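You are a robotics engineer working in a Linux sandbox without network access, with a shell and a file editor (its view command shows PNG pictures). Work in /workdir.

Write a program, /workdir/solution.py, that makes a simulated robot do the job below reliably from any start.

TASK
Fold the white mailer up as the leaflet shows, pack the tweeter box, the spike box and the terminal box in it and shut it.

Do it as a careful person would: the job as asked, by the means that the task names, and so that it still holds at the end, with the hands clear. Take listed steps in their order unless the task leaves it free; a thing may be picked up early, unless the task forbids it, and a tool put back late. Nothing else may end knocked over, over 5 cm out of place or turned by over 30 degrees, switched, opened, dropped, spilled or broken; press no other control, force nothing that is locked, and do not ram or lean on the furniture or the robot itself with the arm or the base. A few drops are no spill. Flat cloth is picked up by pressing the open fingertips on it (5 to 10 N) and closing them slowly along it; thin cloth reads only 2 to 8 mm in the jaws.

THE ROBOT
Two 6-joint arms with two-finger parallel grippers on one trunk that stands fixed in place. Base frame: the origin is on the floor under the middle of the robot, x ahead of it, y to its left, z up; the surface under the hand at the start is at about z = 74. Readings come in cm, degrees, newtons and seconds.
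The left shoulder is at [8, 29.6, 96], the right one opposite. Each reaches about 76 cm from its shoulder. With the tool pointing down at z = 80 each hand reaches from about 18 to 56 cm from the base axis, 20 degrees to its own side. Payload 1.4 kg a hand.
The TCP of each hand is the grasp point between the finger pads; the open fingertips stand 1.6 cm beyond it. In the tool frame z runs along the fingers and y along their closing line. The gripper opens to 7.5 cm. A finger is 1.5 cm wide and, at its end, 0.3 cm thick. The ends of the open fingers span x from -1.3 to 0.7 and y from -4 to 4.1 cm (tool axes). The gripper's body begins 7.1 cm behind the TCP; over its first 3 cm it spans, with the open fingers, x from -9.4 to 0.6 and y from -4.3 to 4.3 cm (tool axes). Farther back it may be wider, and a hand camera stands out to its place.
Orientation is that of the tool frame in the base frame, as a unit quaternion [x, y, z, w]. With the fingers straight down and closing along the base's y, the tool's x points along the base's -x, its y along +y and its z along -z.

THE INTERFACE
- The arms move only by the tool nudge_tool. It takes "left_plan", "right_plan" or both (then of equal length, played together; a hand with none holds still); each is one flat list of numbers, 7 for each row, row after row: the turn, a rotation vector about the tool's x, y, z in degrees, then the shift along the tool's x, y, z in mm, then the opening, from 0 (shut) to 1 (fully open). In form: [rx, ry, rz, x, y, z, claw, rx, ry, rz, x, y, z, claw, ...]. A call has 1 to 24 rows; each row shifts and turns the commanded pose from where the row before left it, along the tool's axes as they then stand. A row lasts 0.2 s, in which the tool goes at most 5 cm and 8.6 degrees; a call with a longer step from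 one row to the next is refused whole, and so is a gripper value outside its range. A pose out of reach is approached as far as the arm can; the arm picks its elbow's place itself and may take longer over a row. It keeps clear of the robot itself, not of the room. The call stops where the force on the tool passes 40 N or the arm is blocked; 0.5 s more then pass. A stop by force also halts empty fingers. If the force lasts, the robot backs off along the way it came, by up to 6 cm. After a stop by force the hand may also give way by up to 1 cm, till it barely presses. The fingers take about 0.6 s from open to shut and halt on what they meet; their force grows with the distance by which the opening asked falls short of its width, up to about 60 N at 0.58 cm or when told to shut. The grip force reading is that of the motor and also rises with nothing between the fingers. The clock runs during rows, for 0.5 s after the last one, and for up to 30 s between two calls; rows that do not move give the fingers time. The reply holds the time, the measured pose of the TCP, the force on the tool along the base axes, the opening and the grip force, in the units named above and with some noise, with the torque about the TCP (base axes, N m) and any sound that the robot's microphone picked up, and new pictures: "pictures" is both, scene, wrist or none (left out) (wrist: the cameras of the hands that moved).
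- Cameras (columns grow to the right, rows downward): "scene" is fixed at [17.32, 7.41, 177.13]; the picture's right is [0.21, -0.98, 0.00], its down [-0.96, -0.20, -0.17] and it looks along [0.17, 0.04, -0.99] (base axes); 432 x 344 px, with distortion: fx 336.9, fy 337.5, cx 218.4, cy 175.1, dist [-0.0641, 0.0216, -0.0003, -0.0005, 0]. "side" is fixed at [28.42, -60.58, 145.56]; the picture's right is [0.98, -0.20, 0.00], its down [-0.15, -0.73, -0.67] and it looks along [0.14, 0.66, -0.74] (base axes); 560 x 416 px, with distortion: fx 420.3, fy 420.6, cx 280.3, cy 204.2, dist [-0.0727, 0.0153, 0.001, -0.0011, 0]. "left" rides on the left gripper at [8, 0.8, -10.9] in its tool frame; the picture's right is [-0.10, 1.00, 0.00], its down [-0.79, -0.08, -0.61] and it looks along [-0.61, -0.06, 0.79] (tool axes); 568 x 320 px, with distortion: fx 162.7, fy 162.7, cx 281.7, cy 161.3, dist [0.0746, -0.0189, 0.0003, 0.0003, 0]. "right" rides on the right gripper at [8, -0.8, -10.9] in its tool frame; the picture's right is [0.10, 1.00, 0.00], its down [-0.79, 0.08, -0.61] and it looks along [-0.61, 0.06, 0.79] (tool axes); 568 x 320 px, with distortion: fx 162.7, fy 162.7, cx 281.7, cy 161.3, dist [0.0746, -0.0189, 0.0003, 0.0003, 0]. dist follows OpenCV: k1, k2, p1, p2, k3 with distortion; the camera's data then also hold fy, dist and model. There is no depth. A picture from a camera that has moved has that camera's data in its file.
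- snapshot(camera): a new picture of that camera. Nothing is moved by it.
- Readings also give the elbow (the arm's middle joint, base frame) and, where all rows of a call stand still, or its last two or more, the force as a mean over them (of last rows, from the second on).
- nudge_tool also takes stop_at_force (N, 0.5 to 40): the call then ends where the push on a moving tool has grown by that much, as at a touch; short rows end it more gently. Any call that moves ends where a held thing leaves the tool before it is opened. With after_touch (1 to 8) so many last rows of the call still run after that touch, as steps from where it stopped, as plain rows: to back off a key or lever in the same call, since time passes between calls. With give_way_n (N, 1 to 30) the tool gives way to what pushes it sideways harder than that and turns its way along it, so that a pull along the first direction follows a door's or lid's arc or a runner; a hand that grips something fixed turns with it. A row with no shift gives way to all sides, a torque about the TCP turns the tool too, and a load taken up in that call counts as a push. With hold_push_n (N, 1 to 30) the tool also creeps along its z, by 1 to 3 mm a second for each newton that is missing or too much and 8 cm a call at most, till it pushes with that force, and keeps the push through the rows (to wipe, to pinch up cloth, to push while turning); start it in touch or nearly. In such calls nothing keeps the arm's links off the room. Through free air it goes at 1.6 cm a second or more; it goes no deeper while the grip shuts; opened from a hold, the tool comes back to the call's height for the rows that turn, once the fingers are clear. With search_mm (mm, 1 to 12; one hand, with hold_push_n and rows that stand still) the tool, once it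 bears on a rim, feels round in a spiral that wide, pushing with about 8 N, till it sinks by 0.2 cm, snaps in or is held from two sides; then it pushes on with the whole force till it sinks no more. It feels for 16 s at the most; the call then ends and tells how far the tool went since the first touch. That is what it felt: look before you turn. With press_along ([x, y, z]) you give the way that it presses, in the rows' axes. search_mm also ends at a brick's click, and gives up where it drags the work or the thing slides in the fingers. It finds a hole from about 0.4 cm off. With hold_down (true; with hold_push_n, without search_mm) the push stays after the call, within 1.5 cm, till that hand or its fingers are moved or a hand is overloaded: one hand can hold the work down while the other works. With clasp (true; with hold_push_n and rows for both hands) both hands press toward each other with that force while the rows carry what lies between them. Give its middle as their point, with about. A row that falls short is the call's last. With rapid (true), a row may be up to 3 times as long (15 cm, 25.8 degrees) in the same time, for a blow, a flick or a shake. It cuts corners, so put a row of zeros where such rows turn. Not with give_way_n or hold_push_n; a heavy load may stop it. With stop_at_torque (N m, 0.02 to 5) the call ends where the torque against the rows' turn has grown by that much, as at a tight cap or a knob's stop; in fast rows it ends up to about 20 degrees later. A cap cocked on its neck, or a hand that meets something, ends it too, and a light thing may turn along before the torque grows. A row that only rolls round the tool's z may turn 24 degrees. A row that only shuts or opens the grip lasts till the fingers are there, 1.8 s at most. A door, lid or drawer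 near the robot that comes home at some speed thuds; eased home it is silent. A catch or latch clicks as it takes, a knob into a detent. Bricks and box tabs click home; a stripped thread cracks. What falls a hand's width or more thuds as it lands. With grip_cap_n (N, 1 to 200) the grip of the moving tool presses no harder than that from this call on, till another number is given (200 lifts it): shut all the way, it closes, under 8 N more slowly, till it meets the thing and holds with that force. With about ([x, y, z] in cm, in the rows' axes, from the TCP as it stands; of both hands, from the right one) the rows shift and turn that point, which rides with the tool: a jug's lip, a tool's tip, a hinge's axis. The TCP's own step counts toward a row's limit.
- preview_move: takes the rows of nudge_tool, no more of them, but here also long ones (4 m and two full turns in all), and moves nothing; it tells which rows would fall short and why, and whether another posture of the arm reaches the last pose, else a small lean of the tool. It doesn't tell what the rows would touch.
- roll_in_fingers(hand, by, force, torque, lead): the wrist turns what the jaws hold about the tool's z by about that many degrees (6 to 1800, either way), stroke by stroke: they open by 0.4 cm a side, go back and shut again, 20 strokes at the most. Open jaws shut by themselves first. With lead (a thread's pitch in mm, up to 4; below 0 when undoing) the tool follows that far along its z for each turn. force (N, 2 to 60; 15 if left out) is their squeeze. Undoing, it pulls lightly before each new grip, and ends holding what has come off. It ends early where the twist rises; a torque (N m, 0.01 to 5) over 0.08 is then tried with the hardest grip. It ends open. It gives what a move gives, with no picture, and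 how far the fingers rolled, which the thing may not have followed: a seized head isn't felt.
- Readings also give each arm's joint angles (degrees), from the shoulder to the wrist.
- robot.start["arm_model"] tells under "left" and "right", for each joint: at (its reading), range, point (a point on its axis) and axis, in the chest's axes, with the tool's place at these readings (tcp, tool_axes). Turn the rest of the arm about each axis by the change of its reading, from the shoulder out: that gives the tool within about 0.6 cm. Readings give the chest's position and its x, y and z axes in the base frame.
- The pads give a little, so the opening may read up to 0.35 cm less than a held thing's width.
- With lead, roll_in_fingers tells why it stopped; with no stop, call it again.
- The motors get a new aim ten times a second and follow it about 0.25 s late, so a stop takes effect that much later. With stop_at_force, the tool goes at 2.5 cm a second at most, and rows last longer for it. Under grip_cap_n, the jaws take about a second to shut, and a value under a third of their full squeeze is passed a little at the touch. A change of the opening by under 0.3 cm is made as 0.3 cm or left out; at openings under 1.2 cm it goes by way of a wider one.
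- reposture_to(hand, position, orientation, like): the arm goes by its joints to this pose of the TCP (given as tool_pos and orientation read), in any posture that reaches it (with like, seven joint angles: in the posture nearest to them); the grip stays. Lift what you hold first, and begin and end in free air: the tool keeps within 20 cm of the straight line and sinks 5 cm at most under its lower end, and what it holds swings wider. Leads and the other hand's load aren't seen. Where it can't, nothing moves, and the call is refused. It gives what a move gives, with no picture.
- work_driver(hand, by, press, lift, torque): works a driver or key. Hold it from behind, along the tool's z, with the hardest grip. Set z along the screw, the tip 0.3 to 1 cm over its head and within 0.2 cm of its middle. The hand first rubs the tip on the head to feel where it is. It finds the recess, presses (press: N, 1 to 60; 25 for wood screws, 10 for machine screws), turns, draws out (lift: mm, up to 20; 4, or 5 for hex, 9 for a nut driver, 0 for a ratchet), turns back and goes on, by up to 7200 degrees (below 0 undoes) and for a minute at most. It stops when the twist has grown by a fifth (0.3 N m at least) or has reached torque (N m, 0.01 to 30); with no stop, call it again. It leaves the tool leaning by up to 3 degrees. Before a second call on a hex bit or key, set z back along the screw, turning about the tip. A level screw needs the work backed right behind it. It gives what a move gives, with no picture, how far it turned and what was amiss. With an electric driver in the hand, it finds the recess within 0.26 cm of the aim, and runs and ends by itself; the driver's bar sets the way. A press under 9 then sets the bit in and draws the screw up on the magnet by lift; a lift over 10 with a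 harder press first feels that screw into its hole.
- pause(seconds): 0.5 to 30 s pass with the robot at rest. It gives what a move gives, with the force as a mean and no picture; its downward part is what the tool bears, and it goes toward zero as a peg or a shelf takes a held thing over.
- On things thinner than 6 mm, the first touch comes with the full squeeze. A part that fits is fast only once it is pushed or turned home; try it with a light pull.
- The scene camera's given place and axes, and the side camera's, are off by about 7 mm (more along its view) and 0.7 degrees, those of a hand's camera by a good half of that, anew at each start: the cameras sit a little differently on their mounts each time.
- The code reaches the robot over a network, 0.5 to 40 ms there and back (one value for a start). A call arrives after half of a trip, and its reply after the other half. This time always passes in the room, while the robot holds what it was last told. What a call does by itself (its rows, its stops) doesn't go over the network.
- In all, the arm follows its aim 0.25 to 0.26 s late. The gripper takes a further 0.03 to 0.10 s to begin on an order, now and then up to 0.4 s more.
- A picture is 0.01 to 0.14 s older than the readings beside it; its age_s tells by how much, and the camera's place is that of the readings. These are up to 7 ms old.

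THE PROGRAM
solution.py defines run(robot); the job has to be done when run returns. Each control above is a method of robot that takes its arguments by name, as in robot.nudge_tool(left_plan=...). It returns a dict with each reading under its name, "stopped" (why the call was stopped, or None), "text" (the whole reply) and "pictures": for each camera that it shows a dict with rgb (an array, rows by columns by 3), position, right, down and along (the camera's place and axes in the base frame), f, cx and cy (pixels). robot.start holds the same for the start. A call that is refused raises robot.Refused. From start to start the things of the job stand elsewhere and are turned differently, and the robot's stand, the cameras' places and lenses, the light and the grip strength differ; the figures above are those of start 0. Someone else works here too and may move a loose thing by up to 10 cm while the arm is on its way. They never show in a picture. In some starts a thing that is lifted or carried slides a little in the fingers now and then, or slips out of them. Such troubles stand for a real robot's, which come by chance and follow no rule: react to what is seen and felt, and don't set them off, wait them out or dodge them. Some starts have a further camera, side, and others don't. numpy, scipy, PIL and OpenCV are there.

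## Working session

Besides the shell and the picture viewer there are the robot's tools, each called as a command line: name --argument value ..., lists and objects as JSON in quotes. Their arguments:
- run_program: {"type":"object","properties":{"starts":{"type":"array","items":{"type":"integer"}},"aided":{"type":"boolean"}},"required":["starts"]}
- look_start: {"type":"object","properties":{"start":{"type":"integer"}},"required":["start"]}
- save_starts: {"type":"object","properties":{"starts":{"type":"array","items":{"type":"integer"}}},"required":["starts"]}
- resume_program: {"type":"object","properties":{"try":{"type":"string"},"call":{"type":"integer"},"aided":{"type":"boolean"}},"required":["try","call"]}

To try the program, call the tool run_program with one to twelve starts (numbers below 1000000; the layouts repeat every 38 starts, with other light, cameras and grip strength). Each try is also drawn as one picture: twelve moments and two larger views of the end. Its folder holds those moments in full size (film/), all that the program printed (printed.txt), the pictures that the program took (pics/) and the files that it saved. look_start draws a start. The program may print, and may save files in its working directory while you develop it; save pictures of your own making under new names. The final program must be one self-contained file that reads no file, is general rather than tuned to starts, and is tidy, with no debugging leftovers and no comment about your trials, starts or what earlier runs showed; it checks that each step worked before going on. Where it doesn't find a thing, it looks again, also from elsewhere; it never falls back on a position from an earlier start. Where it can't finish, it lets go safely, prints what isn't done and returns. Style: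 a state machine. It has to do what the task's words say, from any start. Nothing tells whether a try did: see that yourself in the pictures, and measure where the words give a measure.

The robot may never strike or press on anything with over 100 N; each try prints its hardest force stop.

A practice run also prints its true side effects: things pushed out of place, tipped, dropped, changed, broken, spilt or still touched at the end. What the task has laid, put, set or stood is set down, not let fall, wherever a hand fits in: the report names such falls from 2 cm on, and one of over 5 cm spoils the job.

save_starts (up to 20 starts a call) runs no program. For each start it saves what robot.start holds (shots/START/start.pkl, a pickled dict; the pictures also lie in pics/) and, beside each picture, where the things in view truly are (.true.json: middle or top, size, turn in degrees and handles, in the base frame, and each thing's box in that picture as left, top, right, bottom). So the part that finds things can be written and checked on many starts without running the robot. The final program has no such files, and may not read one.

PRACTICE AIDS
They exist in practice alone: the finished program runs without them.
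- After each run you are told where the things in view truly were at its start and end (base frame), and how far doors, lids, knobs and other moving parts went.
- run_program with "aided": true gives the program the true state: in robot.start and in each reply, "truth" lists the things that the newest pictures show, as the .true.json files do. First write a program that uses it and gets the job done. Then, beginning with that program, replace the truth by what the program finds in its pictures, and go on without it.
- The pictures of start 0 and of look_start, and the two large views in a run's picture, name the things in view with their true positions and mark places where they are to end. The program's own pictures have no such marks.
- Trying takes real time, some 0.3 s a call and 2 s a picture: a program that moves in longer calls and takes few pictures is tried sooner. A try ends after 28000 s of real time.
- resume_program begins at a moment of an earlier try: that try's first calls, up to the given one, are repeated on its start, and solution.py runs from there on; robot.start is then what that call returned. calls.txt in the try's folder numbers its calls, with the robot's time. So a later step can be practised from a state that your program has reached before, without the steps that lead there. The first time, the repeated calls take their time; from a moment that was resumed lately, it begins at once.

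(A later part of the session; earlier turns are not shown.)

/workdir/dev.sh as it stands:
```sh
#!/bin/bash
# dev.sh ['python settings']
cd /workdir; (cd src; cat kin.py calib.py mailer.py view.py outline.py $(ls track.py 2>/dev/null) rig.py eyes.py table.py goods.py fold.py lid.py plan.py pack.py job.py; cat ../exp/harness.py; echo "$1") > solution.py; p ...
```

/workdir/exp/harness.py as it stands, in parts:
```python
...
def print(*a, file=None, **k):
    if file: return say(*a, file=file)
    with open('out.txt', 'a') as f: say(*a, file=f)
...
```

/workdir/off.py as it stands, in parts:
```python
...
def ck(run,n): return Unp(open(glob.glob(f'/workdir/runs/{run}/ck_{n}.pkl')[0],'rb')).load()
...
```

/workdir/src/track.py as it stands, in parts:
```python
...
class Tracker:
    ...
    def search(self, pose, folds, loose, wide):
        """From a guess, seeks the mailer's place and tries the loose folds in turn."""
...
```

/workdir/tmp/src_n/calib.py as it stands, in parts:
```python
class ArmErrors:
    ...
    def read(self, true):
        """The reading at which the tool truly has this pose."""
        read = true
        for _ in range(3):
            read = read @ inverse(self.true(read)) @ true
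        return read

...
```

```bash
cd /workdir && cat tmp/lg.sh; echo; tmp/lg.sh 098_start12 306 326; echo; tmp/lg.sh 098_start16 366 384; echo; tmp/lg.sh 098_start7 388 406; echo; tmp/lg.sh 098_start21 611 630
```

```text
#!/bin/bash
# lg.sh RUN_DIR_SUFFIX from to
awk -v a=$2 -v b=$3 '$1>=a && $1<=b' /workdir/runs/$1/log.txt | grep -v 'snapshot\|pause' | sed "s/nudge_tool//; s/{'grip_cap_n': 200}//; s/  */ /g; s/\[ /[/g; s/\. / /g; s/\.\]/]/g; s/ |\$//; s/ \]/]/g" | cut -d' ' -f1,3- | sed 's/ tip / /g'

306 r [20.3 -2.2 8.8] z [-10 -1] aim [20.2 -2.3 9.1] F [-0 1 -1] g 4.0 | 
307 r [29.1 -3.9 19.4] z [0 10] aim [29 -4.3 19.4] F [-1 1 0] g 0.0 | 
311 r [27.5 -2.4 3.9] z [-45 5] aim [27.5 -2.5 4] F [-1 -2 0] g 0.0 | 
312 r [16.7 -2.3 8.5] z [-60 4] aim [16.3 -2.6 9] F [3 3 -1] g 0.0 | 
313 r [9.1 -2.2 7.5] z [-40 6] aim [9 -2.5 7] F [2 -1 2] g 6.0 | 
314 r [9.3 0.5 2.9] z [-1 36] aim [10.1 0.6 2.2] F [1 0 -0] g 2.3 | 
315 l [-4.9 -1.1 -0] z [20 0] aim [-8.1 -6.2 -5] F [-3 1 26] g 0.0 | r [9.4 0.7 2.7] z [-1 37] aim [10.1 0.6 2.2] F [-1 -2 4] g 2.3 | 
316 r [10.1 0.7 2.6] z [1 36] aim [10.1 0.6 2.2] F [-0 -1 2] g 0.8 | 
317 r [9.8 2.1 1.8] z [-1 36] aim [10.6 2.1 0.6] F [-0 -5 13] g 1.6 | 
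318 r [10.1 2.2 1.8] z [-0 37] aim [10.6 2.1 0.6] F [-0 -4 11] g 1.1 | 
319 r [10.1 2.2 1.7] z [-0 37] aim [11.6 0.6 -1] F [2 -6 17] g 1.1 | 
320 r [10.2 2.2 1.6] z [0 37] aim [12.5 -0.9 -2.4] F [1 -5 25] g 1.1 | 
321 r [10.2 2.1 1.6] z [0 37] aim [13.6 -2.5 -3.6] F [1 -4 28] g 1.1 | 
322 r [10.5 1.9 1.2] z [0 36] aim [14.6 -4.2 -4.7] F [2 -5 31] g 1.1 | 
323 r [10.1 2.9 10.3] z [-0 38] aim [10.1 3 10.4] F [-1 1 -1] g 4.5 | 
324 r [29.1 -4.2 19.7] z [0 10] aim [29.1 -4.4 19.4] F [-1 -1 -0] g 0.0 | 
325 reposture_to {'hand': 'right', 'position': [34.54635687147858, -29.456219756892423, 94.79480724951192], 'like': [1.0, 7.5, 0.0, 102.2, 64.3, 90.7, 3.9], 'orientation': [0.023833343643631464, 0.9987076457516544, 0.0012553611907890059, 0.04487130615697834]} 
326 l [-5.3 -1.5 8.2] z [19 -1] aim [-4.9 -1.2 8.9] F [0 1 -1] g 0.0 | 

366 r [28.8 -5 19.2] z [-0 10] aim [28.8 -4.6 19.4] F [-0 0 0] g 0.0 | 
370 r [27.5 -2.7 3.9] z [-45 5] aim [27.5 -2.5 4] F [-1 -0 1] g 0.0 | 
371 r [16.9 -2.6 8.3] z [-60 4] aim [16.3 -2.6 8.9] F [2 -1 0] g 0.0 | 
372 r [9 -2.3 7.5] z [-40 6] aim [9 -2.5 7] F [2 -1 2] g 6.0 | 
373 r [9.5 0.3 2.9] z [-0 36] aim [10 0.6 2.2] F [-0 -0 -0] g 2.3 | 
374 l [-4.9 -1.4 -0.4] z [19 -1] aim [-8 -5.8 -5.3] F [-4 0 30] g 0.0 | r [9.6 0.5 2.7] z [-0 36] aim [10 0.6 2.2] F [1 -4 4] g 2.3 | 
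375 r [10.2 0.6 2.5] z [1 36] aim [10 0.6 2.2] F [2 -3 3] g 0.8 | 
376 r [9.9 1.9 1.8] z [-1 36] aim [10.7 2.1 0.6] F [-1 -5 11] g 1.6 | 
377 r [10.2 2 1.7] z [-0 36] aim [10.7 2.1 0.6] F [1 -6 10] g 1.0 | 
378 r [10.3 2 1.6] z [0 36] aim [11.6 0.6 -1.1] F [-0 -6 16] g 1.0 | 
379 r [10.3 2 1.5] z [0 36] aim [12.6 -1 -2.4] F [1 -6 22] g 1.0 | 
380 r [10.4 3 10.4] z [0 38] aim [10.2 3 10.3] F [-0 1 -0] g 4.5 | 
381 r [28.9 -4.6 19.4] z [0 10] aim [28.9 -4.7 19.4] F [-0 -1 -1] g 0.0 | 
382 reposture_to {'hand': 'right', 'position': [34.99263728380878, -29.001071182958217, 94.82715228987269], 'like': [1.1, 6.5, 0.0, 103.9, 61.6, 89.4, 4.3], 'orientation': [0.027664461429748707, 0.9976147951881891, 0.010672655484404445, 0.06233371816553689]} 
383 l [-5.3 -1.6 7.8] z [19 -2] aim [-4.9 -1.4 8.6] F [-1 0 -0] g 0.0 | 
384 l [-28.8 -4.2 19.9] z [1 10] aim [-29.1 -4.5 19.4] F [-0 3 0] g 0.0 | 

388 l [-20.6 -2.5 8.8] z [11 0] aim [-20.3 -2.4 9.1] F [1 0 -0] g 4.0 | 
389 l [-29.4 -4 19.3] z [0 10] aim [-29.4 -4 19.4] F [-0 1 0] g 0.0 | 
393 l [-27.6 -2.4 4] z [45 6] aim [-27.5 -2.5 4.1] F [2 -1 2] g 0.0 | 
394 l [-16.7 -2.5 8.6] z [60 4] aim [-16.3 -2.6 9] F [-1 1 -1] g 0.0 | 
395 l [-9.2 -2.4 7.4] z [40 6] aim [-9 -2.5 7] F [-1 -0 0] g 6.0 | 
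396 l [-9.3 0.3 3.1] z [1 36] aim [-10.1 0.6 2.3] F [1 -1 0] g 2.2 | 
397 l [-9.5 0.5 2.8] z [1 36] aim [-10.1 0.6 2.3] F [1 -2 4] g 2.2 | r [5.3 -0.8 0.2] z [-19 -0] aim [8 -5.9 -5] F [3 -0 26] g 0.0 | 
398 l [-10.1 0.6 2.5] z [-1 36] aim [-10.1 0.6 2.3] F [0 -2 3] g 0.8 | 
399 l [-9.9 1.8 1.7] z [1 36] aim [-10.6 2.1 0.7] F [-0 -5 10] g 1.4 | 
400 l [-10 2 1.6] z [0 36] aim [-10.6 2.1 0.7] F [0 -4 11] g 1.1 | 
401 l [-10 1.9 1.4] z [0 36] aim [-11.6 0.7 -1] F [-2 -5 19] g 1.1 | 
402 l [-9.9 1.8 1.3] z [0 36] aim [-12.6 -0.9 -2.3] F [-2 -6 23] g 1.1 | 
403 l [-9.9 1.7 1.2] z [0 36] aim [-13.6 -2.4 -3.5] F [-1 -5 29] g 1.1 | 
404 l [-10.1 1.4 0.7] z [0 35] aim [-14.7 -4 -4.6] F [-2 -5 31] g 1.1 | 
405 l [-10.1 2.9 10.2] z [-0 38] aim [-10.1 3 10.4] F [0 0 -1] g 4.5 | 
406 l [-29.4 -3.6 19.7] z [0 10] aim [-29.3 -3.9 19.4] F [1 -2 -2] g 0.0 | 

611 l [-20.5 -2.4 9] z [10 0] aim [-20.2 -2.5 9.1] F [0 0 -0] g 4.0 | 
612 l [-29.6 -4.3 19.7] z [0 10] aim [-29.5 -4.6 19.4] F [0 1 0] g 0.0 | 
616 l [-27.4 -2.6 4] z [45 5] aim [-27.5 -2.5 4] F [0 -2 1] g 0.0 | 
617 l [-16.5 -2.5 8.3] z [60 4] aim [-16.3 -2.6 8.9] F [-2 1 -2] g 0.0 | 
618 l [-9.1 -2.3 7.3] z [40 6] aim [-9 -2.5 7] F [-3 0 1] g 6.0 | 
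619 l [-9.2 0.5 3] z [1 36] aim [-10.1 0.6 2.2] F [-1 -1 0] g 2.2 | 
620 l [-9.3 0.7 2.8] z [1 37] aim [-10.1 0.6 2.2] F [2 -2 4] g 2.2 | r [5.5 -0.9 -0.2] z [-19 -1] aim [7.9 -5.9 -5.1] F [3 0 28] g 0.0 | 
621 l [-9.9 0.7 2.6] z [-1 37] aim [-10.1 0.6 2.2] F [-1 -3 4] g 0.8 | 
622 l [-9.6 2.2 1.8] z [1 37] aim [-10.5 2.1 0.6] F [0 -4 9] g 1.6 | 
623 l [-9.9 2.2 1.7] z [0 37] aim [-10.5 2.1 0.6] F [-0 -4 9] g 1.1 | 
624 l [-9.9 2.2 1.6] z [0 37] aim [-11.4 0.6 -1.1] F [-2 -6 16] g 1.1 | 
625 l [-10 2.1 1.5] z [0 37] aim [-12.4 -0.9 -2.4] F [-1 -5 22] g 1.1 | 
626 l [-10 2.1 1.5] z [0 36] aim [-13.4 -2.5 -3.7] F [-2 -5 28] g 1.1 | 
627 l [-10.2 1.8 1] z [-0 36] aim [-14.5 -4.1 -4.8] F [-2 -6 31] g 1.1 | 
628 l [-10.4 1.7 0.9] z [-0 36] aim [-15.6 -5.8 -5.8] F [-2 -4 35] g 1.1 | 
629 l [-9.9 2.9 10.5] z [0 38] aim [-9.9 3 10.3] F [-1 -0 -2] g 4.5 | 
630 l [-29.7 -4.5 19.3] z [-0 11] aim [-29.4 -4.5 19.4] F [-0 -1 -0] g 0.0 | 
```

```bash
cd /workdir && tmp/lg.sh 098_start12 338 348; echo; tmp/lg.sh 098_start7 420 436; echo;  tmp/lg.sh 098_start21 656 670; ls runs/098_start12 | head -80 | tr '\n' ' '; cat tmp/v1.py
```

```text
339 l [-4.9 -0.5 4.5] z [20 0] aim [-4.9 -0.5 4.5] F [0 -1 -0] g 0.0 | 
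340 l [-4.9 -0.6 1.3] z [20 0] aim [-4.9 -0.5 1.3] F [0 -1 1] g 0.0 | 
341 l [-5.1 -1 -0] z [19 -1] aim [-8 -5.8 -5] F [-3 1 28] g 0.0 | 
342 r [27.5 -2.6 4] z [-45 5] aim [27.5 -2.5 4] F [-1 -1 1] g 0.0 | 
343 r [16.3 -2.7 8.9] z [-61 4] aim [16.3 -2.6 9] F [1 1 -1] g 0.0 | 
344 r [9.3 -2.5 6.8] z [-39 6] aim [9 -2.5 7] F [1 -0 -1] g 6.0 | 
345 r [7.7 -1.5 6.6] z [-10 29] aim [10.1 0.6 2.2] F [1 0 3] g 2.7 | 
346 l [-5 -0.4 0.6] z [20 0] aim [-8 -5.8 -5] F [0 0 0] g 0.0 | r [8.1 -1.8 5.9] z [-7 31] aim [10.1 0.6 2.2] F [-1 1 -1] g 2.2 | 
347 r [34.7 -8.7 94.2] z [32 7] aim [34.4 -8.7 93.6] F [-0 -1 -1] g 4.8 | 
348 l [39.2 7.5 90.5] z [-0 -19] aim [39.3 7.5 91.2] F [0 0 -1] g 2.5 | 

421 r [4.9 -0.5 4.6] z [-20 0] aim [4.9 -0.5 4.5] F [0 1 0] g 0.0 | 
422 r [4.9 -0.6 1.4] z [-20 -0] aim [4.9 -0.5 1.3] F [-0 0 0] g 0.0 | 
423 r [5.2 -0.9 0.2] z [-19 -1] aim [7.9 -5.8 -5] F [4 -0 25] g 0.0 | 
424 l [-27.7 -2.3 4.1] z [45 6] aim [-27.5 -2.5 4.1] F [1 -1 1] g 0.0 | 
425 l [-16.4 -2.6 8.8] z [61 3] aim [-16.3 -2.6 9] F [-0 2 0] g 0.0 | 
426 l [-9.3 -2.5 6.8] z [39 6] aim [-9 -2.5 7] F [-1 -0 -1] g 6.0 | 
427 l [-9.2 -2 4.6] z [5 28] aim [-10.1 0.6 2.3] F [1 1 -1] g 2.1 | 
428 l [-9.7 0.7 2.7] z [0 37] aim [-10.1 0.6 2.3] F [-2 -1 3] g 2.2 | r [5.3 -1 -0.1] z [-19 -1] aim [7.9 -5.8 -5] F [3 0 28] g 0.0 | 
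429 l [-10.1 0.6 2.6] z [-1 37] aim [-10.1 0.6 2.3] F [-0 -0 0] g 0.9 | 
430 l [-10.1 2.1 1.8] z [0 37] aim [-10.7 2.1 0.7] F [-0 -3 9] g 1.6 | 
431 l [-10.3 2.2 1.7] z [-0 37] aim [-10.7 2.1 0.7] F [-1 -3 7] g 1.0 | 
432 l [-10.3 2.1 1.6] z [-0 37] aim [-11.6 0.6 -1] F [-2 -5 15] g 0.9 | 
433 l [-10.3 2 1.4] z [-0 37] aim [-12.6 -0.9 -2.3] F [-1 -5 20] g 1.0 | 
434 l [-10.2 1.9 1.2] z [-0 37] aim [-13.7 -2.5 -3.5] F [-0 -5 26] g 1.0 | 
435 l [-10.1 3.1 10.7] z [0 39] aim [-10.1 3 10.4] F [1 0 -1] g 4.5 | 
436 l [-29.4 -3.9 19.8] z [0 10] aim [-29.4 -4.1 19.4] F [1 -1 0] g 0.0 | 

657 r [4.9 -0.5 4.3] z [-20 -0] aim [4.9 -0.5 4.5] F [1 0 0] g 0.0 | 
658 r [4.7 -0.6 1.4] z [-20 -0] aim [4.9 -0.5 1.3] F [-0 1 1] g 0.0 | 
659 r [5.1 -1 0.1] z [-19 -1] aim [8.1 -5.8 -5.1] F [2 -0 28] g 0.0 | 
660 l [-27.7 -2.6 4.3] z [45 5] aim [-27.5 -2.5 4] F [1 -1 0] g 0.0 | 
661 l [-16.2 -2.5 8.7] z [61 4] aim [-16.3 -2.6 8.9] F [-1 2 -1] g 0.0 | 
662 l [-9.1 -2.3 6.8] z [39 6] aim [-9 -2.5 7] F [-1 2 -1] g 6.0 | 
663 l [-9.5 -0.2 1.8] z [0 34] aim [-10.1 0.6 2.2] F [-0 -0 0] g 2.3 | 
664 l [-9.6 0.5 2.1] z [0 36] aim [-10.1 0.6 2.2] F [2 0 -1] g 2.3 | r [5 -0.8 0.2] z [-19 -1] aim [8.1 -5.8 -5.1] F [3 -0 28] g 0.0 | 
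665 l [-10.1 0.4 2] z [-1 36] aim [-10.1 0.6 2.2] F [0 -0 -0] g 0.8 | 
666 l [-10 1.8 1.8] z [0 36] aim [-10.7 2.1 0.6] F [0 -6 11] g 1.4 | 
667 l [-10.2 1.8 1.7] z [-0 36] aim [-10.7 2.1 0.6] F [-1 -5 10] g 1.0 | 
668 l [-10.3 1.8 1.6] z [-0 36] aim [-11.6 0.6 -1.1] F [-0 -7 16] g 1.0 | 
669 l [-10.3 1.8 1.4] z [-1 36] aim [-12.6 -1 -2.5] F [0 -5 21] g 1.0 | 
670 l [-10.1 2.9 10.2] z [-1 38] aim [-10.1 3 10.3] F [0 1 -1] g 4.5 | 
calls.txt ck_0.pkl ck_101.pkl ck_119.pkl ck_135.pkl ck_156.pkl ck_176.pkl ck_202.pkl ck_224.pkl ck_241.pkl ck_269.pkl ck_297.pkl ck_338.pkl ck_361.pkl ck_377.pkl ck_400.pkl ck_77.pkl film film.png log.txt look_058.pkl look_097.pkl look_114.pkl look_130.pkl look_151.pkl look_171.pkl look_197.pkl look_219.pkl look_237.pkl look_264.pkl look_292.pkl look_310.pkl look_333.pkl look_356.pkl look_373.pkl look_395.pkl look_412.pkl out.txt pics printed.txt solution.py exec(open('/workdir/off.py').read())
rows=[]
for a in sys.argv[1:]:
    run,n=a.split(':'); d=look(run,int(n)); ims=[]
    for v in [v for v in d['views'] if v.camera!='side']:
        im=np.clip(v.rgb-4,0,255).astype(np.uint8)[...,::-1]
        P=np.vstack([apply(F,o) for F,o in zip(placed(d['M'],{**d['folds'],**d['expected'],**d['true']}),OUTLINES.values())]); p=v.project(P)
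        lo=np.clip(p.min(0)-15,0,v.size).astype(int); hi=np.clip(p.max(0)+15,0,v.size).astype(int)
        im=im[lo[1]:hi[1],lo[0]:hi[0]]
        if v.camera in HANDS: im=im[::-1,::-1]
        sc=min(450/im.shape[1],330/im.shape[0]); im=cv2.resize(im,None,fx=sc,fy=sc,interpolation=cv2.INTER_CUBIC)
        cv2.putText(im,f'{a} {v.camera} x{sc:.1f}',(3,14),0,.45,(0,0,255),1)
        ims.append(np.pad(im,((0,332-im.shape[0]),(0,452-im.shape[1]),(0,0))))
    rows.append(np.hstack(ims))
cv2.imwrite('/workdir/tmp/a.png',np.vstack(rows))
```

```bash
cd /workdir && python3 tmp/v1.py 098_start12:333 098_start7:415 098_start21:646 2>&1 | tail -3; ls runs/098_start7/look* runs/098_start21/look* | tr '\n' ' '; grep -n "nudge" runs/098_start12/calls.txt | sed -n 1,2p | cut -c1-300; sed -n 318,326p runs/098_start12/calls.txt | cut -c1-200
```

```text
                          ~~~~^^^^^^^^^^^^
  File "<string>", line 29, in look
FileNotFoundError: [Errno 2] No such file or directory: '/workdir/runs/098_start21/look_646.pkl'
runs/098_start21/look_058.pkl runs/098_start21/look_102.pkl runs/098_start21/look_141.pkl runs/098_start21/look_172.pkl runs/098_start21/look_201.pkl runs/098_start21/look_234.pkl runs/098_start21/look_266.pkl runs/098_start21/look_303.pkl runs/098_start21/look_336.pkl runs/098_start21/look_380.pkl runs/098_start21/look_410.pkl runs/098_start21/look_454.pkl runs/098_start21/look_494.pkl runs/098_start21/look_534.pkl runs/098_start21/look_564.pkl runs/098_start21/look_585.pkl runs/098_start21/look_615.pkl runs/098_start21/look_639.pkl runs/098_start21/look_680.pkl runs/098_start21/look_718.pkl runs/098_start21/look_748.pkl runs/098_start21/look_777.pkl runs/098_start21/look_803.pkl runs/098_start21/look_817.pkl runs/098_start21/look_831.pkl runs/098_start21/look_848.pkl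 runs/098_start21/look_864.pkl runs/098_start21/look_880.pkl runs/098_start7/look_058.pkl runs/098_start7/look_101.pkl runs/098_start7/look_141.pkl runs/098_start7/look_161.pkl runs/098_start7/look_177.pkl runs/098_start7/look_197.pkl runs/098_start7/look_218.pkl runs/098_start7/look_243.pkl runs/098_start7/look_265.pkl runs/098_start7/look_282.pkl runs/098_start7/look_309.pkl runs/098_start7/look_337.pkl runs/098_start7/look_354.pkl runs/098_start7/look_375.pkl runs/098_start7/look_392.pkl runs/098_start7/look_415.pkl runs/098_start7/look_445.pkl runs/098_start7/look_475.pkl runs/098_start7/look_503.pkl runs/098_start7/look_529.pkl runs/098_start7/look_543.pkl runs/098_start7/look_558.pkl runs/098_start7/look_573.pkl runs/098_start7/look_591.pkl 1:1 3.3 s nudge_tool
5:5 8.4 s nudge_tool
318 545.8 s nudge_tool
319 546.9 s nudge_tool
320 548.6 s nudge_tool
321 549.8 s nudge_tool
322 551.0 s nudge_tool
323 555.2 s nudge_tool
324 557.1 s nudge_tool
325 557.9 s reposture_to
326 560.3 s nudge_tool
```

```bash
cd /workdir && ./dev.sh "
RESUME=('098_start12',297); WATCH=('right outer','right top','right inner'); WATCH_CAMS=('scene','side')
def MAIN(job): job.enter('roll_side',['right'])
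"
```

```text
(no output)
```

resume_program --try "098_start12" --call 297 --aided true

```text
start 12: the program ran to its end; ended at 564 s after 82 calls; force stops 0; side effects: none; picture: runs/099_start12/film.png
truly, at the start (base frame, cm): white mailer middle [43.9, -9.1, 74.1], turned -97.0 degrees; tweeter box middle [39.5, 30.1, 74.9], turned -109.0 degrees; white mailer inside top [44.3, -9.2, 74.3], turned -97.0 degrees; spike box middle [53.8, -43.9, 74.8], turned 16.0 degrees; terminal box middle [41.1, -47.1, 74.8], turned -104.0 degrees; white mailer left front ear middle [36.1, 4.6, 74.1], turned to -0.0 degrees (shut 90.0, open 0.0); white mailer front wall middle [34.4, -8.0, 74.1], turned to -0.0 degrees (shut 90.0, open 0.0); white mailer left outer wall middle [45.6, 4.8, 74.1], turned to -0.0 degrees (shut 90.0, open 0.0); white mailer left wall top middle [46.1, 8.7, 74.1], turned to 0.0 degrees (shut 90.0, open 0.0); white mailer left inner wall middle [46.6, 12.6, 74.1], turned to 0.0 degrees (shut 90.0, open 0.0); white mailer right front ear middle [33.0, -20.5, 74.1], turned to -0.0 degrees (shut 90.0, open 0.0); white mailer left back ear middle [54.8, 2.3, 74.1], turned to 0.0 degrees (shut 90.0, open 0.0); white mailer back wall middle [53.4, -10.3, 74.1], turned to -0.0 degrees (shut 90.0, open 0.0); white mailer right outer wall middle [42.2, -23.0, 74.1], turned to -0.0 degrees (shut 90.0, open 0.0); red lead middle [41.4, -68.0, 74.3]; white mailer right wall top middle [41.7, -27.0, 74.1], turned to 0.0 degrees (shut 90.0, open 0.0)
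truly, at the end (base frame, cm): white mailer middle [39.2, -0.2, 74.1], turned -90.0 degrees; tweeter box middle [55.0, 34.6, 74.9], turned -85.0 degrees; white mailer inside top [39.6, -0.2, 74.3], turned -90.0 degrees; spike box middle [53.8, -43.9, 74.8], turned 16.0 degrees; terminal box middle [41.1, -47.1, 74.8], turned -104.0 degrees; white mailer left inner wall middle [39.4, 21.7, 74.2], turned to 0.1 degrees (shut 90.0, open 0.0); white mailer left lid wing middle [47.5, 11.7, 86.8], turned to 0.0 degrees (shut 90.0, open 0.0); white mailer right lid wing middle [47.3, -12.2, 86.8], turned to 0.1 degrees (shut 90.0, open 0.0); white mailer right wall top middle [39.2, -10.2, 81.5], turned to 82.2 degrees (shut 90.0, open 0.0); white mailer left wall top middle [39.4, 17.8, 74.2], turned to -0.1 degrees (shut 90.0, open 0.0); white mailer left front ear middle [35.9, 9.9, 77.8], turned to 88.0 degrees (shut 90.0, open 0.0); white mailer right front ear middle [35.8, -10.2, 77.8], turned to 89.5 degrees (shut 90.0, open 0.0); white mailer right outer wall middle [39.2, -10.5, 77.8], turned to 89.7 degrees (shut 90.0, open 0.0); white mailer left outer wall middle [39.3, 13.8, 74.2], turned to 0.0 degrees (shut 90.0, open 0.0); white mailer right inner wall middle [39.2, -9.8, 77.9], turned to 97.2 degrees (shut 90.0, open 0.0); white mailer left back ear middle [42.6, 9.9, 77.7], turned to 86.9 degrees (shut 90.0, open 0.0)
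truly, parts that move: white mailer left front ear turns from 90 (shut) to 0 (open) degrees: -0 at the start, -31.4 to 155.6 on the way, 88 at the end; white mailer front wall turns from 90 (shut) to 0 (open) degrees: -0 at the start, -0 to 148.2 on the way, 87.9 at the end; white mailer left outer wall turns from 90 (shut) to 0 (open) degrees: -0 at the start, -0 to 0.1 on the way, 0 at the end; white mailer left wall top turns from 90 (shut) to 0 (open) degrees: 0 at the start, -0.1 to 0 on the way, -0.1 at the end; white mailer left inner wall turns from 90 (shut) to 0 (open) degrees: 0 at the start, 0 to 0.1 on the way, 0.1 at the end; white mailer right front ear turns from 90 (shut) to 0 (open) degrees: -0 at the start, -31.4 to 154.2 on the way, 89.5 at the end; white mailer left back ear turns from 90 (shut) to 0 (open) degrees: 0 at the start, -72.9 to 153.8 on the way, 86.9 at the end; white mailer back wall turns from 90 (shut) to 0 (open) degrees: -0 at the start, -0.1 to 159.8 on the way, 88.8 at the end
DONE
```

```bash
cd /workdir && tmp/lg.sh 099_start12 320 400; cat runs/099_start12/out.txt
```

```text
322 r [20.4 -2 8.8] z [-10 -1] aim [20.3 -2.3 9] F [-2 1 -1] g 4.0 | Router=0 Rtop=-1 Rinner=23
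325 r [29.1 -3.8 19.3] z [0 10] aim [29 -4.3 19.4] F [-1 2 -0] g 0.0 | ? ? ?
331 r [27.5 -2.5 4.1] z [-45 5] aim [27.5 -2.5 4] F [-1 -2 1] g 0.0 | Router=0 Rtop=-1 Rinner=23
334 r [16.7 -2.3 8.5] z [-60 4] aim [16.3 -2.6 9] F [2 1 0] g 0.0 | Router=36 Rtop=9 Rinner=42
337 r [9.1 -2.1 7.4] z [-40 6] aim [9 -2.5 7] F [2 1 1] g 6.0 | Router=90 Rtop=16 Rinner=54
340 r [9.2 0.6 2.9] z [-1 36] aim [10.1 0.6 2.3] F [-0 -0 0] g 2.2 | Router=90 Rtop=33 Rinner=131
343 l [-5 -1 -0.1] z [20 -0] aim [-8.1 -6.1 -5] F [-3 0 27] g 0.0 | r [9.3 0.7 2.7] z [-1 37] aim [10.1 0.6 2.3] F [-1 -2 4] g 2.2 | Router=90 Rtop=34 Rinner=130
346 r [10 0.7 2.6] z [1 37] aim [10.1 0.6 2.3] F [0 -2 1] g 0.8 | Router=90 Rtop=56 Rinner=123
349 r [9.7 2.1 1.8] z [-1 37] aim [10.5 2.1 0.6] F [-0 -5 11] g 1.6 | Router=90 Rtop=59 Rinner=115
352 r [10 2.2 1.7] z [-0 37] aim [10.5 2.1 0.6] F [0 -5 10] g 0.9 | Router=90 Rtop=67 Rinner=112
355 r [10.1 2.2 1.6] z [-0 37] aim [11.5 0.6 -1] F [1 -5 16] g 0.9 | Router=90 Rtop=76 Rinner=104
358 r [10.2 2.1 1.5] z [0 37] aim [12.4 -0.9 -2.3] F [0 -5 22] g 0.9 | Router=90 Rtop=80 Rinner=100
361 r [10.1 3.1 10.3] z [0 38] aim [10 3 10.4] F [-1 -0 -1] g 4.5 | Router=90 Rtop=82 Rinner=97
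364 r [29 -4.5 19.7] z [-0 10] aim [29 -4.3 19.4] F [-0 -2 -1] g 0.0 | Router=90 ? Rinner=97
367 reposture_to {'hand': 'right', 'position': [34.54635687147857, -29.456219756892434, 94.7948072495119], 'like': [0.7, 6.9, 0.0, 102.9, 64.2, 90.3, 3.7], 'orientation': [0.023833343643631506, 0.9987076457516544, 0.0012553611907890475, 0.04487130615697831]} 
368 l [-5.4 -1.2 8.3] z [19 -0] aim [-5 -1 8.9] F [1 1 -1] g 0.0 | ? Rtop=82 Rinner=97
371 l [-28.8 -4.3 20] z [1 11] aim [-29 -4.5 19.4] F [0 1 1] g 0.0 | Router=90 Rtop=82 Rinner=97
374 reposture_to {'hand': 'left', 'position': [34.841131420552784, 29.02751980570295, 95.21393350671899], 'like': [1.1, 3.4, 0.0, 105.4, 59.8, 87.9, 1.5], 'orientation': [-0.00721744283504857, 0.9951160371509438, -0.013094559881607216, 0.09757311937942403]} 
#297 roll_side right 
     Rinner=10 ERR Rinner 10/-0
  >>340 row 11 (right): the held thing left the tool
  >>358 click, click
     Router=87 Rinner=88
DONE
t=564 real 103
```

```bash
cd /workdir && cat > tmp/s1.py <<'E'
import glob,re,sys
for d in sorted(glob.glob('runs/09[0-9]_*')+glob.glob('runs/1*')):
    try: L=open(d+'/log.txt').read().split('\n'); out=open(d+'/out.txt').read()
    except: continue
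    clicks={int(n) for n in re.findall(r'>>(\d+) click',out)}
    L=[l for l in L if 'nudge' in l]
    for i,l in enumerate(L):
        g=re.findall(r'g ([\d.]+) \|',l)
        if 'grip_cap' in l and len(g)==1 and .7<=float(g[0])<=1.0 and re.search(r'z \[ *-?\d\. +3[4-9]\.\]',l):
            s=''; ok=False
            for m in L[i+1:i+9]:
                gg=float(re.findall(r'g ([\d.]+) \|',m)[0])
                if gg>4: break
                tip=[float(x) for x in re.search(r'tip \[([^\]]*)\]',m).group(1).split()]; F=re.search(r'F \[([^\]]*)\]',m).group(1).split()
                s+=' %.1f/%.1f/%s'%(gg,tip[2],F[2][:-1]); ok|=int(m.split()[0]) in clicks
            print(d[5:],l.split()[0],g[0],s,'OK' if ok else 'FAIL')
E
python3 tmp/s1.py; grep -n "opening" start0/*.txt 2>/dev/null | head
```

```text
091_start2 382 0.8  1.4/1.6/12 0.9/1.6/10 1.0/1.4/17 0.9/1.3/22 OK
091_start2 418 0.8  1.4/1.7/10 1.4/1.7/9 1.0/1.4/15 1.0/1.3/19 OK
091_start23 396 0.8  1.4/1.7/8 1.1/1.7/7 1.0/1.8/2 0.0/-0.1/26 1.0/1.3/21 OK
091_start23 433 0.8  1.6/1.8/8 1.1/1.7/9 1.1/1.5/16 1.1/1.4/22 1.1/1.4/27 1.1/0.8/29 1.1/0.6/33 FAIL
091_start23 463 0.9  1.6/1.6/18 1.1/1.5/16 1.1/1.3/23 1.1/1.1/27 OK
091_start3 423 0.8  1.5/1.8/10 0.9/1.7/11 0.9/1.6/15 0.9/1.4/19 0.9/1.3/24 OK
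091_start3 458 0.8  1.6/1.7/10 1.0/1.7/9 1.0/1.5/14 1.0/1.3/19 OK
091_start33 384 0.8  1.6/1.7/11 0.9/1.6/12 0.9/1.4/18 0.9/1.2/21 OK
091_start4 374 0.8  1.6/1.7/12 1.0/1.6/12 1.0/1.5/18 1.0/1.2/23 OK
091_start4 408 0.8  1.6/1.6/13 1.0/1.6/9 1.0/1.4/17 1.0/1.2/21 OK
091_start5 388 0.8  1.6/1.7/11 1.0/1.7/12 1.3/1.9/2 0.0/0.2/24 1.0/1.9/2 0.0/0.1/25 1.0/1.2/27 OK
091_start5 426 0.8  1.6/1.7/9 0.9/1.7/8 1.1/1.6/21 1.0/1.7/0 1.0/1.4/21 OK
091_start6 407 0.8  1.6/1.8/10 0.9/1.7/9 0.9/1.6/15 0.9/1.5/21 0.9/1.3/27 0.9/0.7/28 OK
091_start6 445 0.8  1.6/1.7/14 1.0/1.6/11 0.9/1.5/14 0.9/1.3/21 0.9/1.1/26 OK
098_start1 295 0.8  1.6/1.7/13 0.9/1.7/13 0.9/1.6/17 0.9/1.4/22 OK
098_start1 333 0.8  1.6/1.7/12 1.0/1.7/10 1.0/1.5/16 1.0/1.3/21 OK
098_start12 316 0.8  1.6/1.8/13 1.1/1.8/11 1.1/1.7/17 1.1/1.6/25 1.1/1.6/28 1.1/1.2/31 FAIL
098_start16 375 0.8  1.6/1.8/11 1.0/1.7/10 1.0/1.6/16 1.0/1.5/22 OK
098_start16 413 0.8  1.4/1.7/11 1.0/1.7/12 1.0/1.5/17 1.0/1.3/23 OK
098_start21 570 0.8  1.6/1.9/11 1.0/1.8/11 1.0/1.7/17 1.0/1.5/24 OK
098_start21 621 0.8  1.6/1.8/9 1.1/1.7/9 1.1/1.6/16 1.1/1.5/22 1.1/1.5/28 1.1/1.0/31 1.1/0.9/35 FAIL
098_start21 665 0.8  1.4/1.8/11 1.0/1.7/10 1.0/1.6/16 1.0/1.4/21 OK
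098_start27 342 0.8  1.6/1.8/8 0.9/1.8/11 0.9/1.6/18 0.9/1.5/23 OK
098_start27 378 0.8  1.6/1.8/9 0.9/1.8/6 0.9/1.7/13 0.9/1.5/18 0.9/1.3/24 OK
098_start30 320 0.8  1.6/1.8/11 1.0/1.8/9 0.9/1.6/17 0.9/1.4/22 OK
098_start30 357 0.8  1.5/1.8/12 1.0/1.8/10 1.0/1.6/16 1.0/1.4/20 OK
098_start33 341 0.8  1.7/1.7/9 1.1/1.6/7 1.1/1.4/14 OK
098_start33 377 0.8  1.4/1.7/10 0.9/1.7/10 0.9/1.6/15 0.9/1.5/20 0.9/1.4/25 0.9/0.9/28 OK
098_start4 423 0.8  1.6/1.8/12 1.0/1.8/10 1.0/1.5/16 OK
098_start4 459 0.8  1.4/1.6/11 1.0/1.6/13 1.0/1.4/17 1.0/1.3/21 OK
098_start5 403 0.8  1.6/1.8/10 0.9/1.7/12 0.9/1.5/16 0.9/1.4/21 0.9/1.3/26 OK
098_start5 442 0.8  1.4/1.7/12 0.9/1.7/11 0.9/1.6/17 0.9/1.4/21 OK
098_start7 360 0.8  1.6/1.8/10 0.9/1.8/9 0.9/1.7/14 0.9/1.5/21 OK
098_start7 398 0.8  1.4/1.7/10 1.1/1.6/11 1.1/1.4/19 1.1/1.3/23 1.1/1.2/29 1.1/0.7/31 FAIL
098_start7 429 0.9  1.6/1.8/9 1.0/1.7/7 0.9/1.6/15 1.0/1.4/20 1.0/1.2/26 OK
098_start9 418 0.8  1.6/1.7/12 1.0/1.7/11 1.0/1.5/16 1.0/1.3/20 OK
098_start9 455 0.8  1.6/1.8/10 1.0/1.8/11 1.0/1.6/17 1.0/1.4/20 OK
099_start12 346 0.8  1.6/1.8/11 0.9/1.7/10 0.9/1.6/16 0.9/1.5/22 OK
```

```bash
cd /workdir && python3 - <<'E'
exec(open('off.py').read())
j=ck('098_start12',338); print([a.opening for a in j.rig.arms.values()])
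j=ck('098_start12',241); print([a.opening for a in j.rig.arms.values()])
E
./dev.sh "
RESUME=('098_start12',338); WATCH=('right outer','right top','right inner','front','right front ear','right back ear'); WATCH_CAMS=('scene','side')
def MAIN(job):
    job.rig.ROWS=3; job.enter('roll_side',['right'])
"
```

```text
[7.49, 7.49]
[7.49, 7.49]
```

resume_program --try "098_start12" --call 338 --aided true

```text
start 12: the program ran to its end; ended at 644 s after 169 calls; force stops 0; side effects: none; picture: runs/100_start12/film.png
truly, at the start (base frame, cm): white mailer middle [43.9, -9.1, 74.1], turned -97.0 degrees; tweeter box middle [39.5, 30.1, 74.9], turned -109.0 degrees; white mailer inside top [44.3, -9.2, 74.3], turned -97.0 degrees; spike box middle [53.8, -43.9, 74.8], turned 16.0 degrees; terminal box middle [41.1, -47.1, 74.8], turned -104.0 degrees; white mailer left front ear middle [36.1, 4.6, 74.1], turned to -0.0 degrees (shut 90.0, open 0.0); white mailer front wall middle [34.4, -8.0, 74.1], turned to -0.0 degrees (shut 90.0, open 0.0); white mailer left outer wall middle [45.6, 4.8, 74.1], turned to -0.0 degrees (shut 90.0, open 0.0); white mailer left wall top middle [46.1, 8.7, 74.1], turned to 0.0 degrees (shut 90.0, open 0.0); white mailer left inner wall middle [46.6, 12.6, 74.1], turned to 0.0 degrees (shut 90.0, open 0.0); white mailer right front ear middle [33.0, -20.5, 74.1], turned to -0.0 degrees (shut 90.0, open 0.0); white mailer left back ear middle [54.8, 2.3, 74.1], turned to 0.0 degrees (shut 90.0, open 0.0); white mailer back wall middle [53.4, -10.3, 74.1], turned to -0.0 degrees (shut 90.0, open 0.0); white mailer right outer wall middle [42.2, -23.0, 74.1], turned to -0.0 degrees (shut 90.0, open 0.0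); red lead middle [41.4, -68.0, 74.3]; white mailer right wall top middle [41.7, -27.0, 74.1], turned to 0.0 degrees (shut 90.0, open 0.0)
truly, at the end (base frame, cm): white mailer middle [39.2, -0.1, 74.1], turned -90.0 degrees; tweeter box middle [55.0, 34.6, 74.9], turned -85.0 degrees; white mailer inside top [39.6, -0.1, 74.3], turned -90.0 degrees; spike box middle [53.8, -43.9, 74.8], turned 16.0 degrees; terminal box middle [41.1, -47.1, 74.8], turned -104.0 degrees; white mailer left inner wall middle [39.3, 21.8, 74.2], turned to 0.1 degrees (shut 90.0, open 0.0); white mailer left lid wing middle [47.5, 11.8, 86.8], turned to 0.0 degrees (shut 90.0, open 0.0); white mailer right lid wing middle [47.4, -12.0, 86.8], turned to 0.0 degrees (shut 90.0, open 0.0); white mailer left wall top middle [39.3, 17.9, 74.2], turned to -0.1 degrees (shut 90.0, open 0.0); white mailer right wall top middle [39.1, -10.1, 81.5], turned to 81.7 degrees (shut 90.0, open 0.0); white mailer left front ear middle [35.9, 10.0, 77.8], turned to 87.9 degrees (shut 90.0, open 0.0); white mailer left outer wall middle [39.3, 13.9, 74.2], turned to 0.0 degrees (shut 90.0, open 0.0); white mailer right front ear middle [35.7, -10.1, 77.8], turned to 89.5 degrees (shut 90.0, open 0.0); white mailer right outer wall middle [39.1, -10.4, 77.8], turned to 89.7 degrees (shut 90.0, open 0.0); white mailer right inner wall middle [39.1, -9.7, 78.0], turned to 97.6 degrees (shut 90.0, open 0.0); white mailer left back ear middle [42.6, 10.1, 77.7], turned to 86.8 degrees (shut 90.0, open 0.0)
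truly, parts that move: white mailer left front ear turns from 90 (shut) to 0 (open) degrees: -0 at the start, -0 to 88 on the way, 87.9 at the end; white mailer front wall turns from 90 (shut) to 0 (open) degrees: -0 at the start, -0 to 89.5 on the way, 87.8 at the end; white mailer left outer wall turns from 90 (shut) to 0 (open) degrees: -0 at the start, -0 to -0 on the way, 0 at the end; white mailer left wall top turns from 90 (shut) to 0 (open) degrees: 0 at the start, -0.1 to 0 on the way, -0.1 at the end; white mailer left inner wall turns from 90 (shut) to 0 (open) degrees: 0 at the start, 0 to 0.1 on the way, 0.1 at the end; white mailer right front ear turns from 90 (shut) to 0 (open) degrees: -0 at the start, -0 to 118.2 on the way, 89.5 at the end; white mailer left back ear turns from 90 (shut) to 0 (open) degrees: 0 at the start, 0 to 86.9 on the way, 86.8 at the end; white mailer back wall turns from 90 (shut) to 0 (open) degrees: -0 at the start, -0 to 88.9 on the way, 88.1 at the end
DONE
```

```bash
cd /workdir && tmp/lg.sh 100_start12 365 470 | cut -c1-200; cat runs/100_start12/out.txt
```

```text
366 l [-5 -0.7 0.2] z [20 -0] aim [-6.8 -3.9 -3.2] F [-2 1 18] g 0.0 | ? ? ? front=85 RfE=87 RbE=88
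369 l [-5 -0.8 0.1] z [20 -0] aim [-7.5 -5.1 -4.3] F [-3 -0 22] g 0.0 | ? ? ? front=85 RfE=87 RbE=88
372 l [-5.1 -0.9 -0] z [19 -1] aim [-7.9 -5.8 -5.1] F [-4 0 26] g 0.0 | ? ? ? front=85 RfE=87 RbE=88
375 r [28.9 -2.7 11.9] z [-21 7] aim [28.9 -2.7 12] F [-0 -1 1] g 0.0 | ? ? ? front=85 RfE=87 RbE=88
378 r [28 -2.5 5.2] z [-42 6] aim [28 -2.3 5.3] F [-1 -2 -0] g 0.0 | ? Rtop=39 ? front=85 RfE=87 ?
381 r [27.6 -2.8 3.9] z [-45 5] aim [27.5 -2.5 4] F [-2 -2 -1] g 0.0 | ? Rtop=39 ? front=85 RfE=87 ?
384 r [27.1 -2.5 0.9] z [-50 5] aim [27 -2.5 0.9] F [-0 0 0] g 0.0 | Router=51 Rtop=39 ? front=85 ? ?
387 r [23.9 -2.9 0.9] z [-53 4] aim [23.8 -2.6 1] F [0 -0 -0] g 0.0 | Router=51 Rtop=39 Rinner=73 front=85 ? ?
390 r [20.7 -2.6 3.2] z [-58 4] aim [20.7 -2.6 3.4] F [1 1 -0] g 0.0 | Router=51 Rtop=39 Rinner=73 front=85 RfE=87 RbE=88
393 r [19 -2.6 6.1] z [-61 4] aim [18.9 -2.6 6.3] F [1 1 -1] g 0.0 | Router=51 Rtop=39 Rinner=73 front=85 RfE=87 RbE=88
396 r [16.4 -2.6 8.8] z [-61 4] aim [16.3 -2.6 9] F [1 2 -1] g 0.0 | Router=51 Rtop=39 Rinner=73 front=85 RfE=87 RbE=88
399 r [17.5 -2.2 6.2] z [-61 4] aim [17.5 -2.1 6.3] F [0 0 0] g 4.7 | Router=51 Rtop=39 Rinner=73 front=85 RfE=87 RbE=88
402 r [14.6 -2.3 7.3] z [-60 4] aim [14.7 -2.2 7.4] F [1 1 -1] g 7.0 | Router=51 Rtop=39 Rinner=73 front=85 RfE=87 RbE=88
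405 r [12.1 -2.2 7.9] z [-53 5] aim [12.1 -2.2 8] F [2 2 -1] g 7.0 | Router=54 Rtop=39 Rinner=73 front=85 RfE=87 RbE=88
408 r [10.2 -2.5 7.4] z [-44 5] aim [10.1 -2.3 7.6] F [1 -1 -1] g 7.0 | Router=64 Rtop=39 Rinner=73 front=85 RfE=87 RbE=88
411 r [9.3 -2.4 6.9] z [-39 6] aim [9 -2.5 7] F [1 0 -2] g 6.0 | Router=76 Rtop=39 Rinner=73 front=85 RfE=87 RbE=88
414 r [8.9 -2 5.7] z [-27 13] aim [8.9 -1.4 5.7] F [1 0 0] g 5.5 | Router=78 Rtop=33 Rinner=84 front=85 RfE=94 RbE=88
417 r [8.3 -2 5.8] z [-20 19] aim [9.3 -0.5 4.3] F [1 -2 4] g 4.3 | Router=88 Rtop=29 Rinner=88 front=88 RfE=108 RbE=89
420 l [-5.2 -1 -0.2] z [19 -1] aim [-7.9 -5.8 -5.1] F [-4 -0 28] g 0.0 | r [9.1 -0.1 3.6] z [-10 29] aim [9.6 -0.2 3.7] F [-1 -1 1] g 4.0 | Router=88 Rtop=46 Rinner=104 front=85 RfE=89 RbE=89
423 l [-5.2 -1 -0.2] z [19 -1] aim [-7.9 -5.8 -5.1] F [-3 -1 28] g 0.0 | r [9.7 0.8 2.1] z [-0 37] aim [10.1 0.6 2.2] F [-1 -0 1] g 2.6 | Router=90 Rtop=54 Rinner=116 front=85 RfE=90 RbE=90
426 l [-5.2 -1 -0.2] z [19 -1] aim [-7.9 -5.8 -5.1] F [-4 -0 29] g 0.0 | r [9.7 0.9 2.2] z [0 37] aim [10.1 0.6 2.2] F [-2 -1 1] g 2.3 | Router=90 Rtop=54 Rinner=116 front=85 RfE=90 RbE=90
429 r [10 0.9 2.1] z [1 37] aim [10.1 0.6 2.2] F [2 -2 4] g 0.8 | Router=90 Rtop=57 Rinner=122 front=85 RfE=90 RbE=90
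432 r [10 0.9 2.1] z [1 37] aim [10.1 0.6 2.2] F [1 -3 3] g 0.8 | Router=90 Rtop=57 Rinner=122 front=85 RfE=90 RbE=90
435 r [9.7 1.3 2.1] z [0 37] aim [10 1.4 2.4] F [0 -1 0] g 1.6 | Router=90 Rtop=55 Rinner=118 front=85 RfE=90 RbE=90
438 r [9.8 2.7 1.9] z [-1 38] aim [10.2 2.6 1.6] F [-1 -3 4] g 1.6 | Router=90 Rtop=58 Rinner=115 front=85 RfE=90 RbE=90
441 r [9.8 2.7 1.9] z [-1 38] aim [10.5 2.1 0.6] F [0 -5 11] g 1.6 | Router=90 Rtop=65 Rinner=109 front=85 RfE=90 RbE=90
444 r [10.1 2.8 1.8] z [-0 38] aim [10.5 2.1 0.6] F [-0 -5 12] g 0.9 | Router=90 Rtop=69 Rinner=111 front=85 RfE=90 RbE=90
447 r [10.2 2.7 1.7] z [0 38] aim [11.4 0.6 -1] F [-1 -5 17] g 0.9 | Router=90 Rtop=76 Rinner=104 front=85 RfE=90 RbE=90
450 r [10.2 2.7 1.6] z [0 38] aim [12.4 -1 -2.4] F [1 -4 22] g 0.9 | Router=90 Rtop=80 Rinner=100 front=88 RfE=90 RbE=90
453 r [10 2.8 1.7] z [-0 38] aim [12.4 -1 -2.4] F [-0 -5 21] g 1.6 | Router=90 Rtop=82 Rinner=98 front=88 RfE=90 RbE=90
456 r [9.9 2.8 1.7] z [-0 38] aim [11.8 0 -1.1] F [-1 -2 10] g 1.5 | Router=90 Rtop=83 Rinner=98 front=88 RfE=90 RbE=90
459 r [9.9 3.1 2.5] z [0 39] aim [10 3 2.9] F [0 -1 -0] g 1.6 | Router=90 Rtop=82 Rinner=98 front=88 RfE=90 RbE=90
462 r [10.1 3.1 6.5] z [0 39] aim [10 3 6.6] F [1 0 -1] g 4.5 | Router=90 Rtop=82 Rinner=98 front=88 RfE=90 RbE=90
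465 r [10.1 3.1 10.1] z [0 39] aim [10 3 10.4] F [1 0 -1] g 4.5 | Router=90 Rtop=82 Rinner=98 front=88 RfE=90 RbE=90
468 r [21.2 1.1 14] z [1 35] aim [21.4 0.7 12.9] F [-1 1 -0] g 0.0 | ? Rtop=82 Rinner=98 front=88 ? ?
#338 roll_side right 
  >>417 row 3 (right): the held thing left the tool
  >>450 click, click
     Router=89 Rinner=95
DONE
t=644 real 142
```

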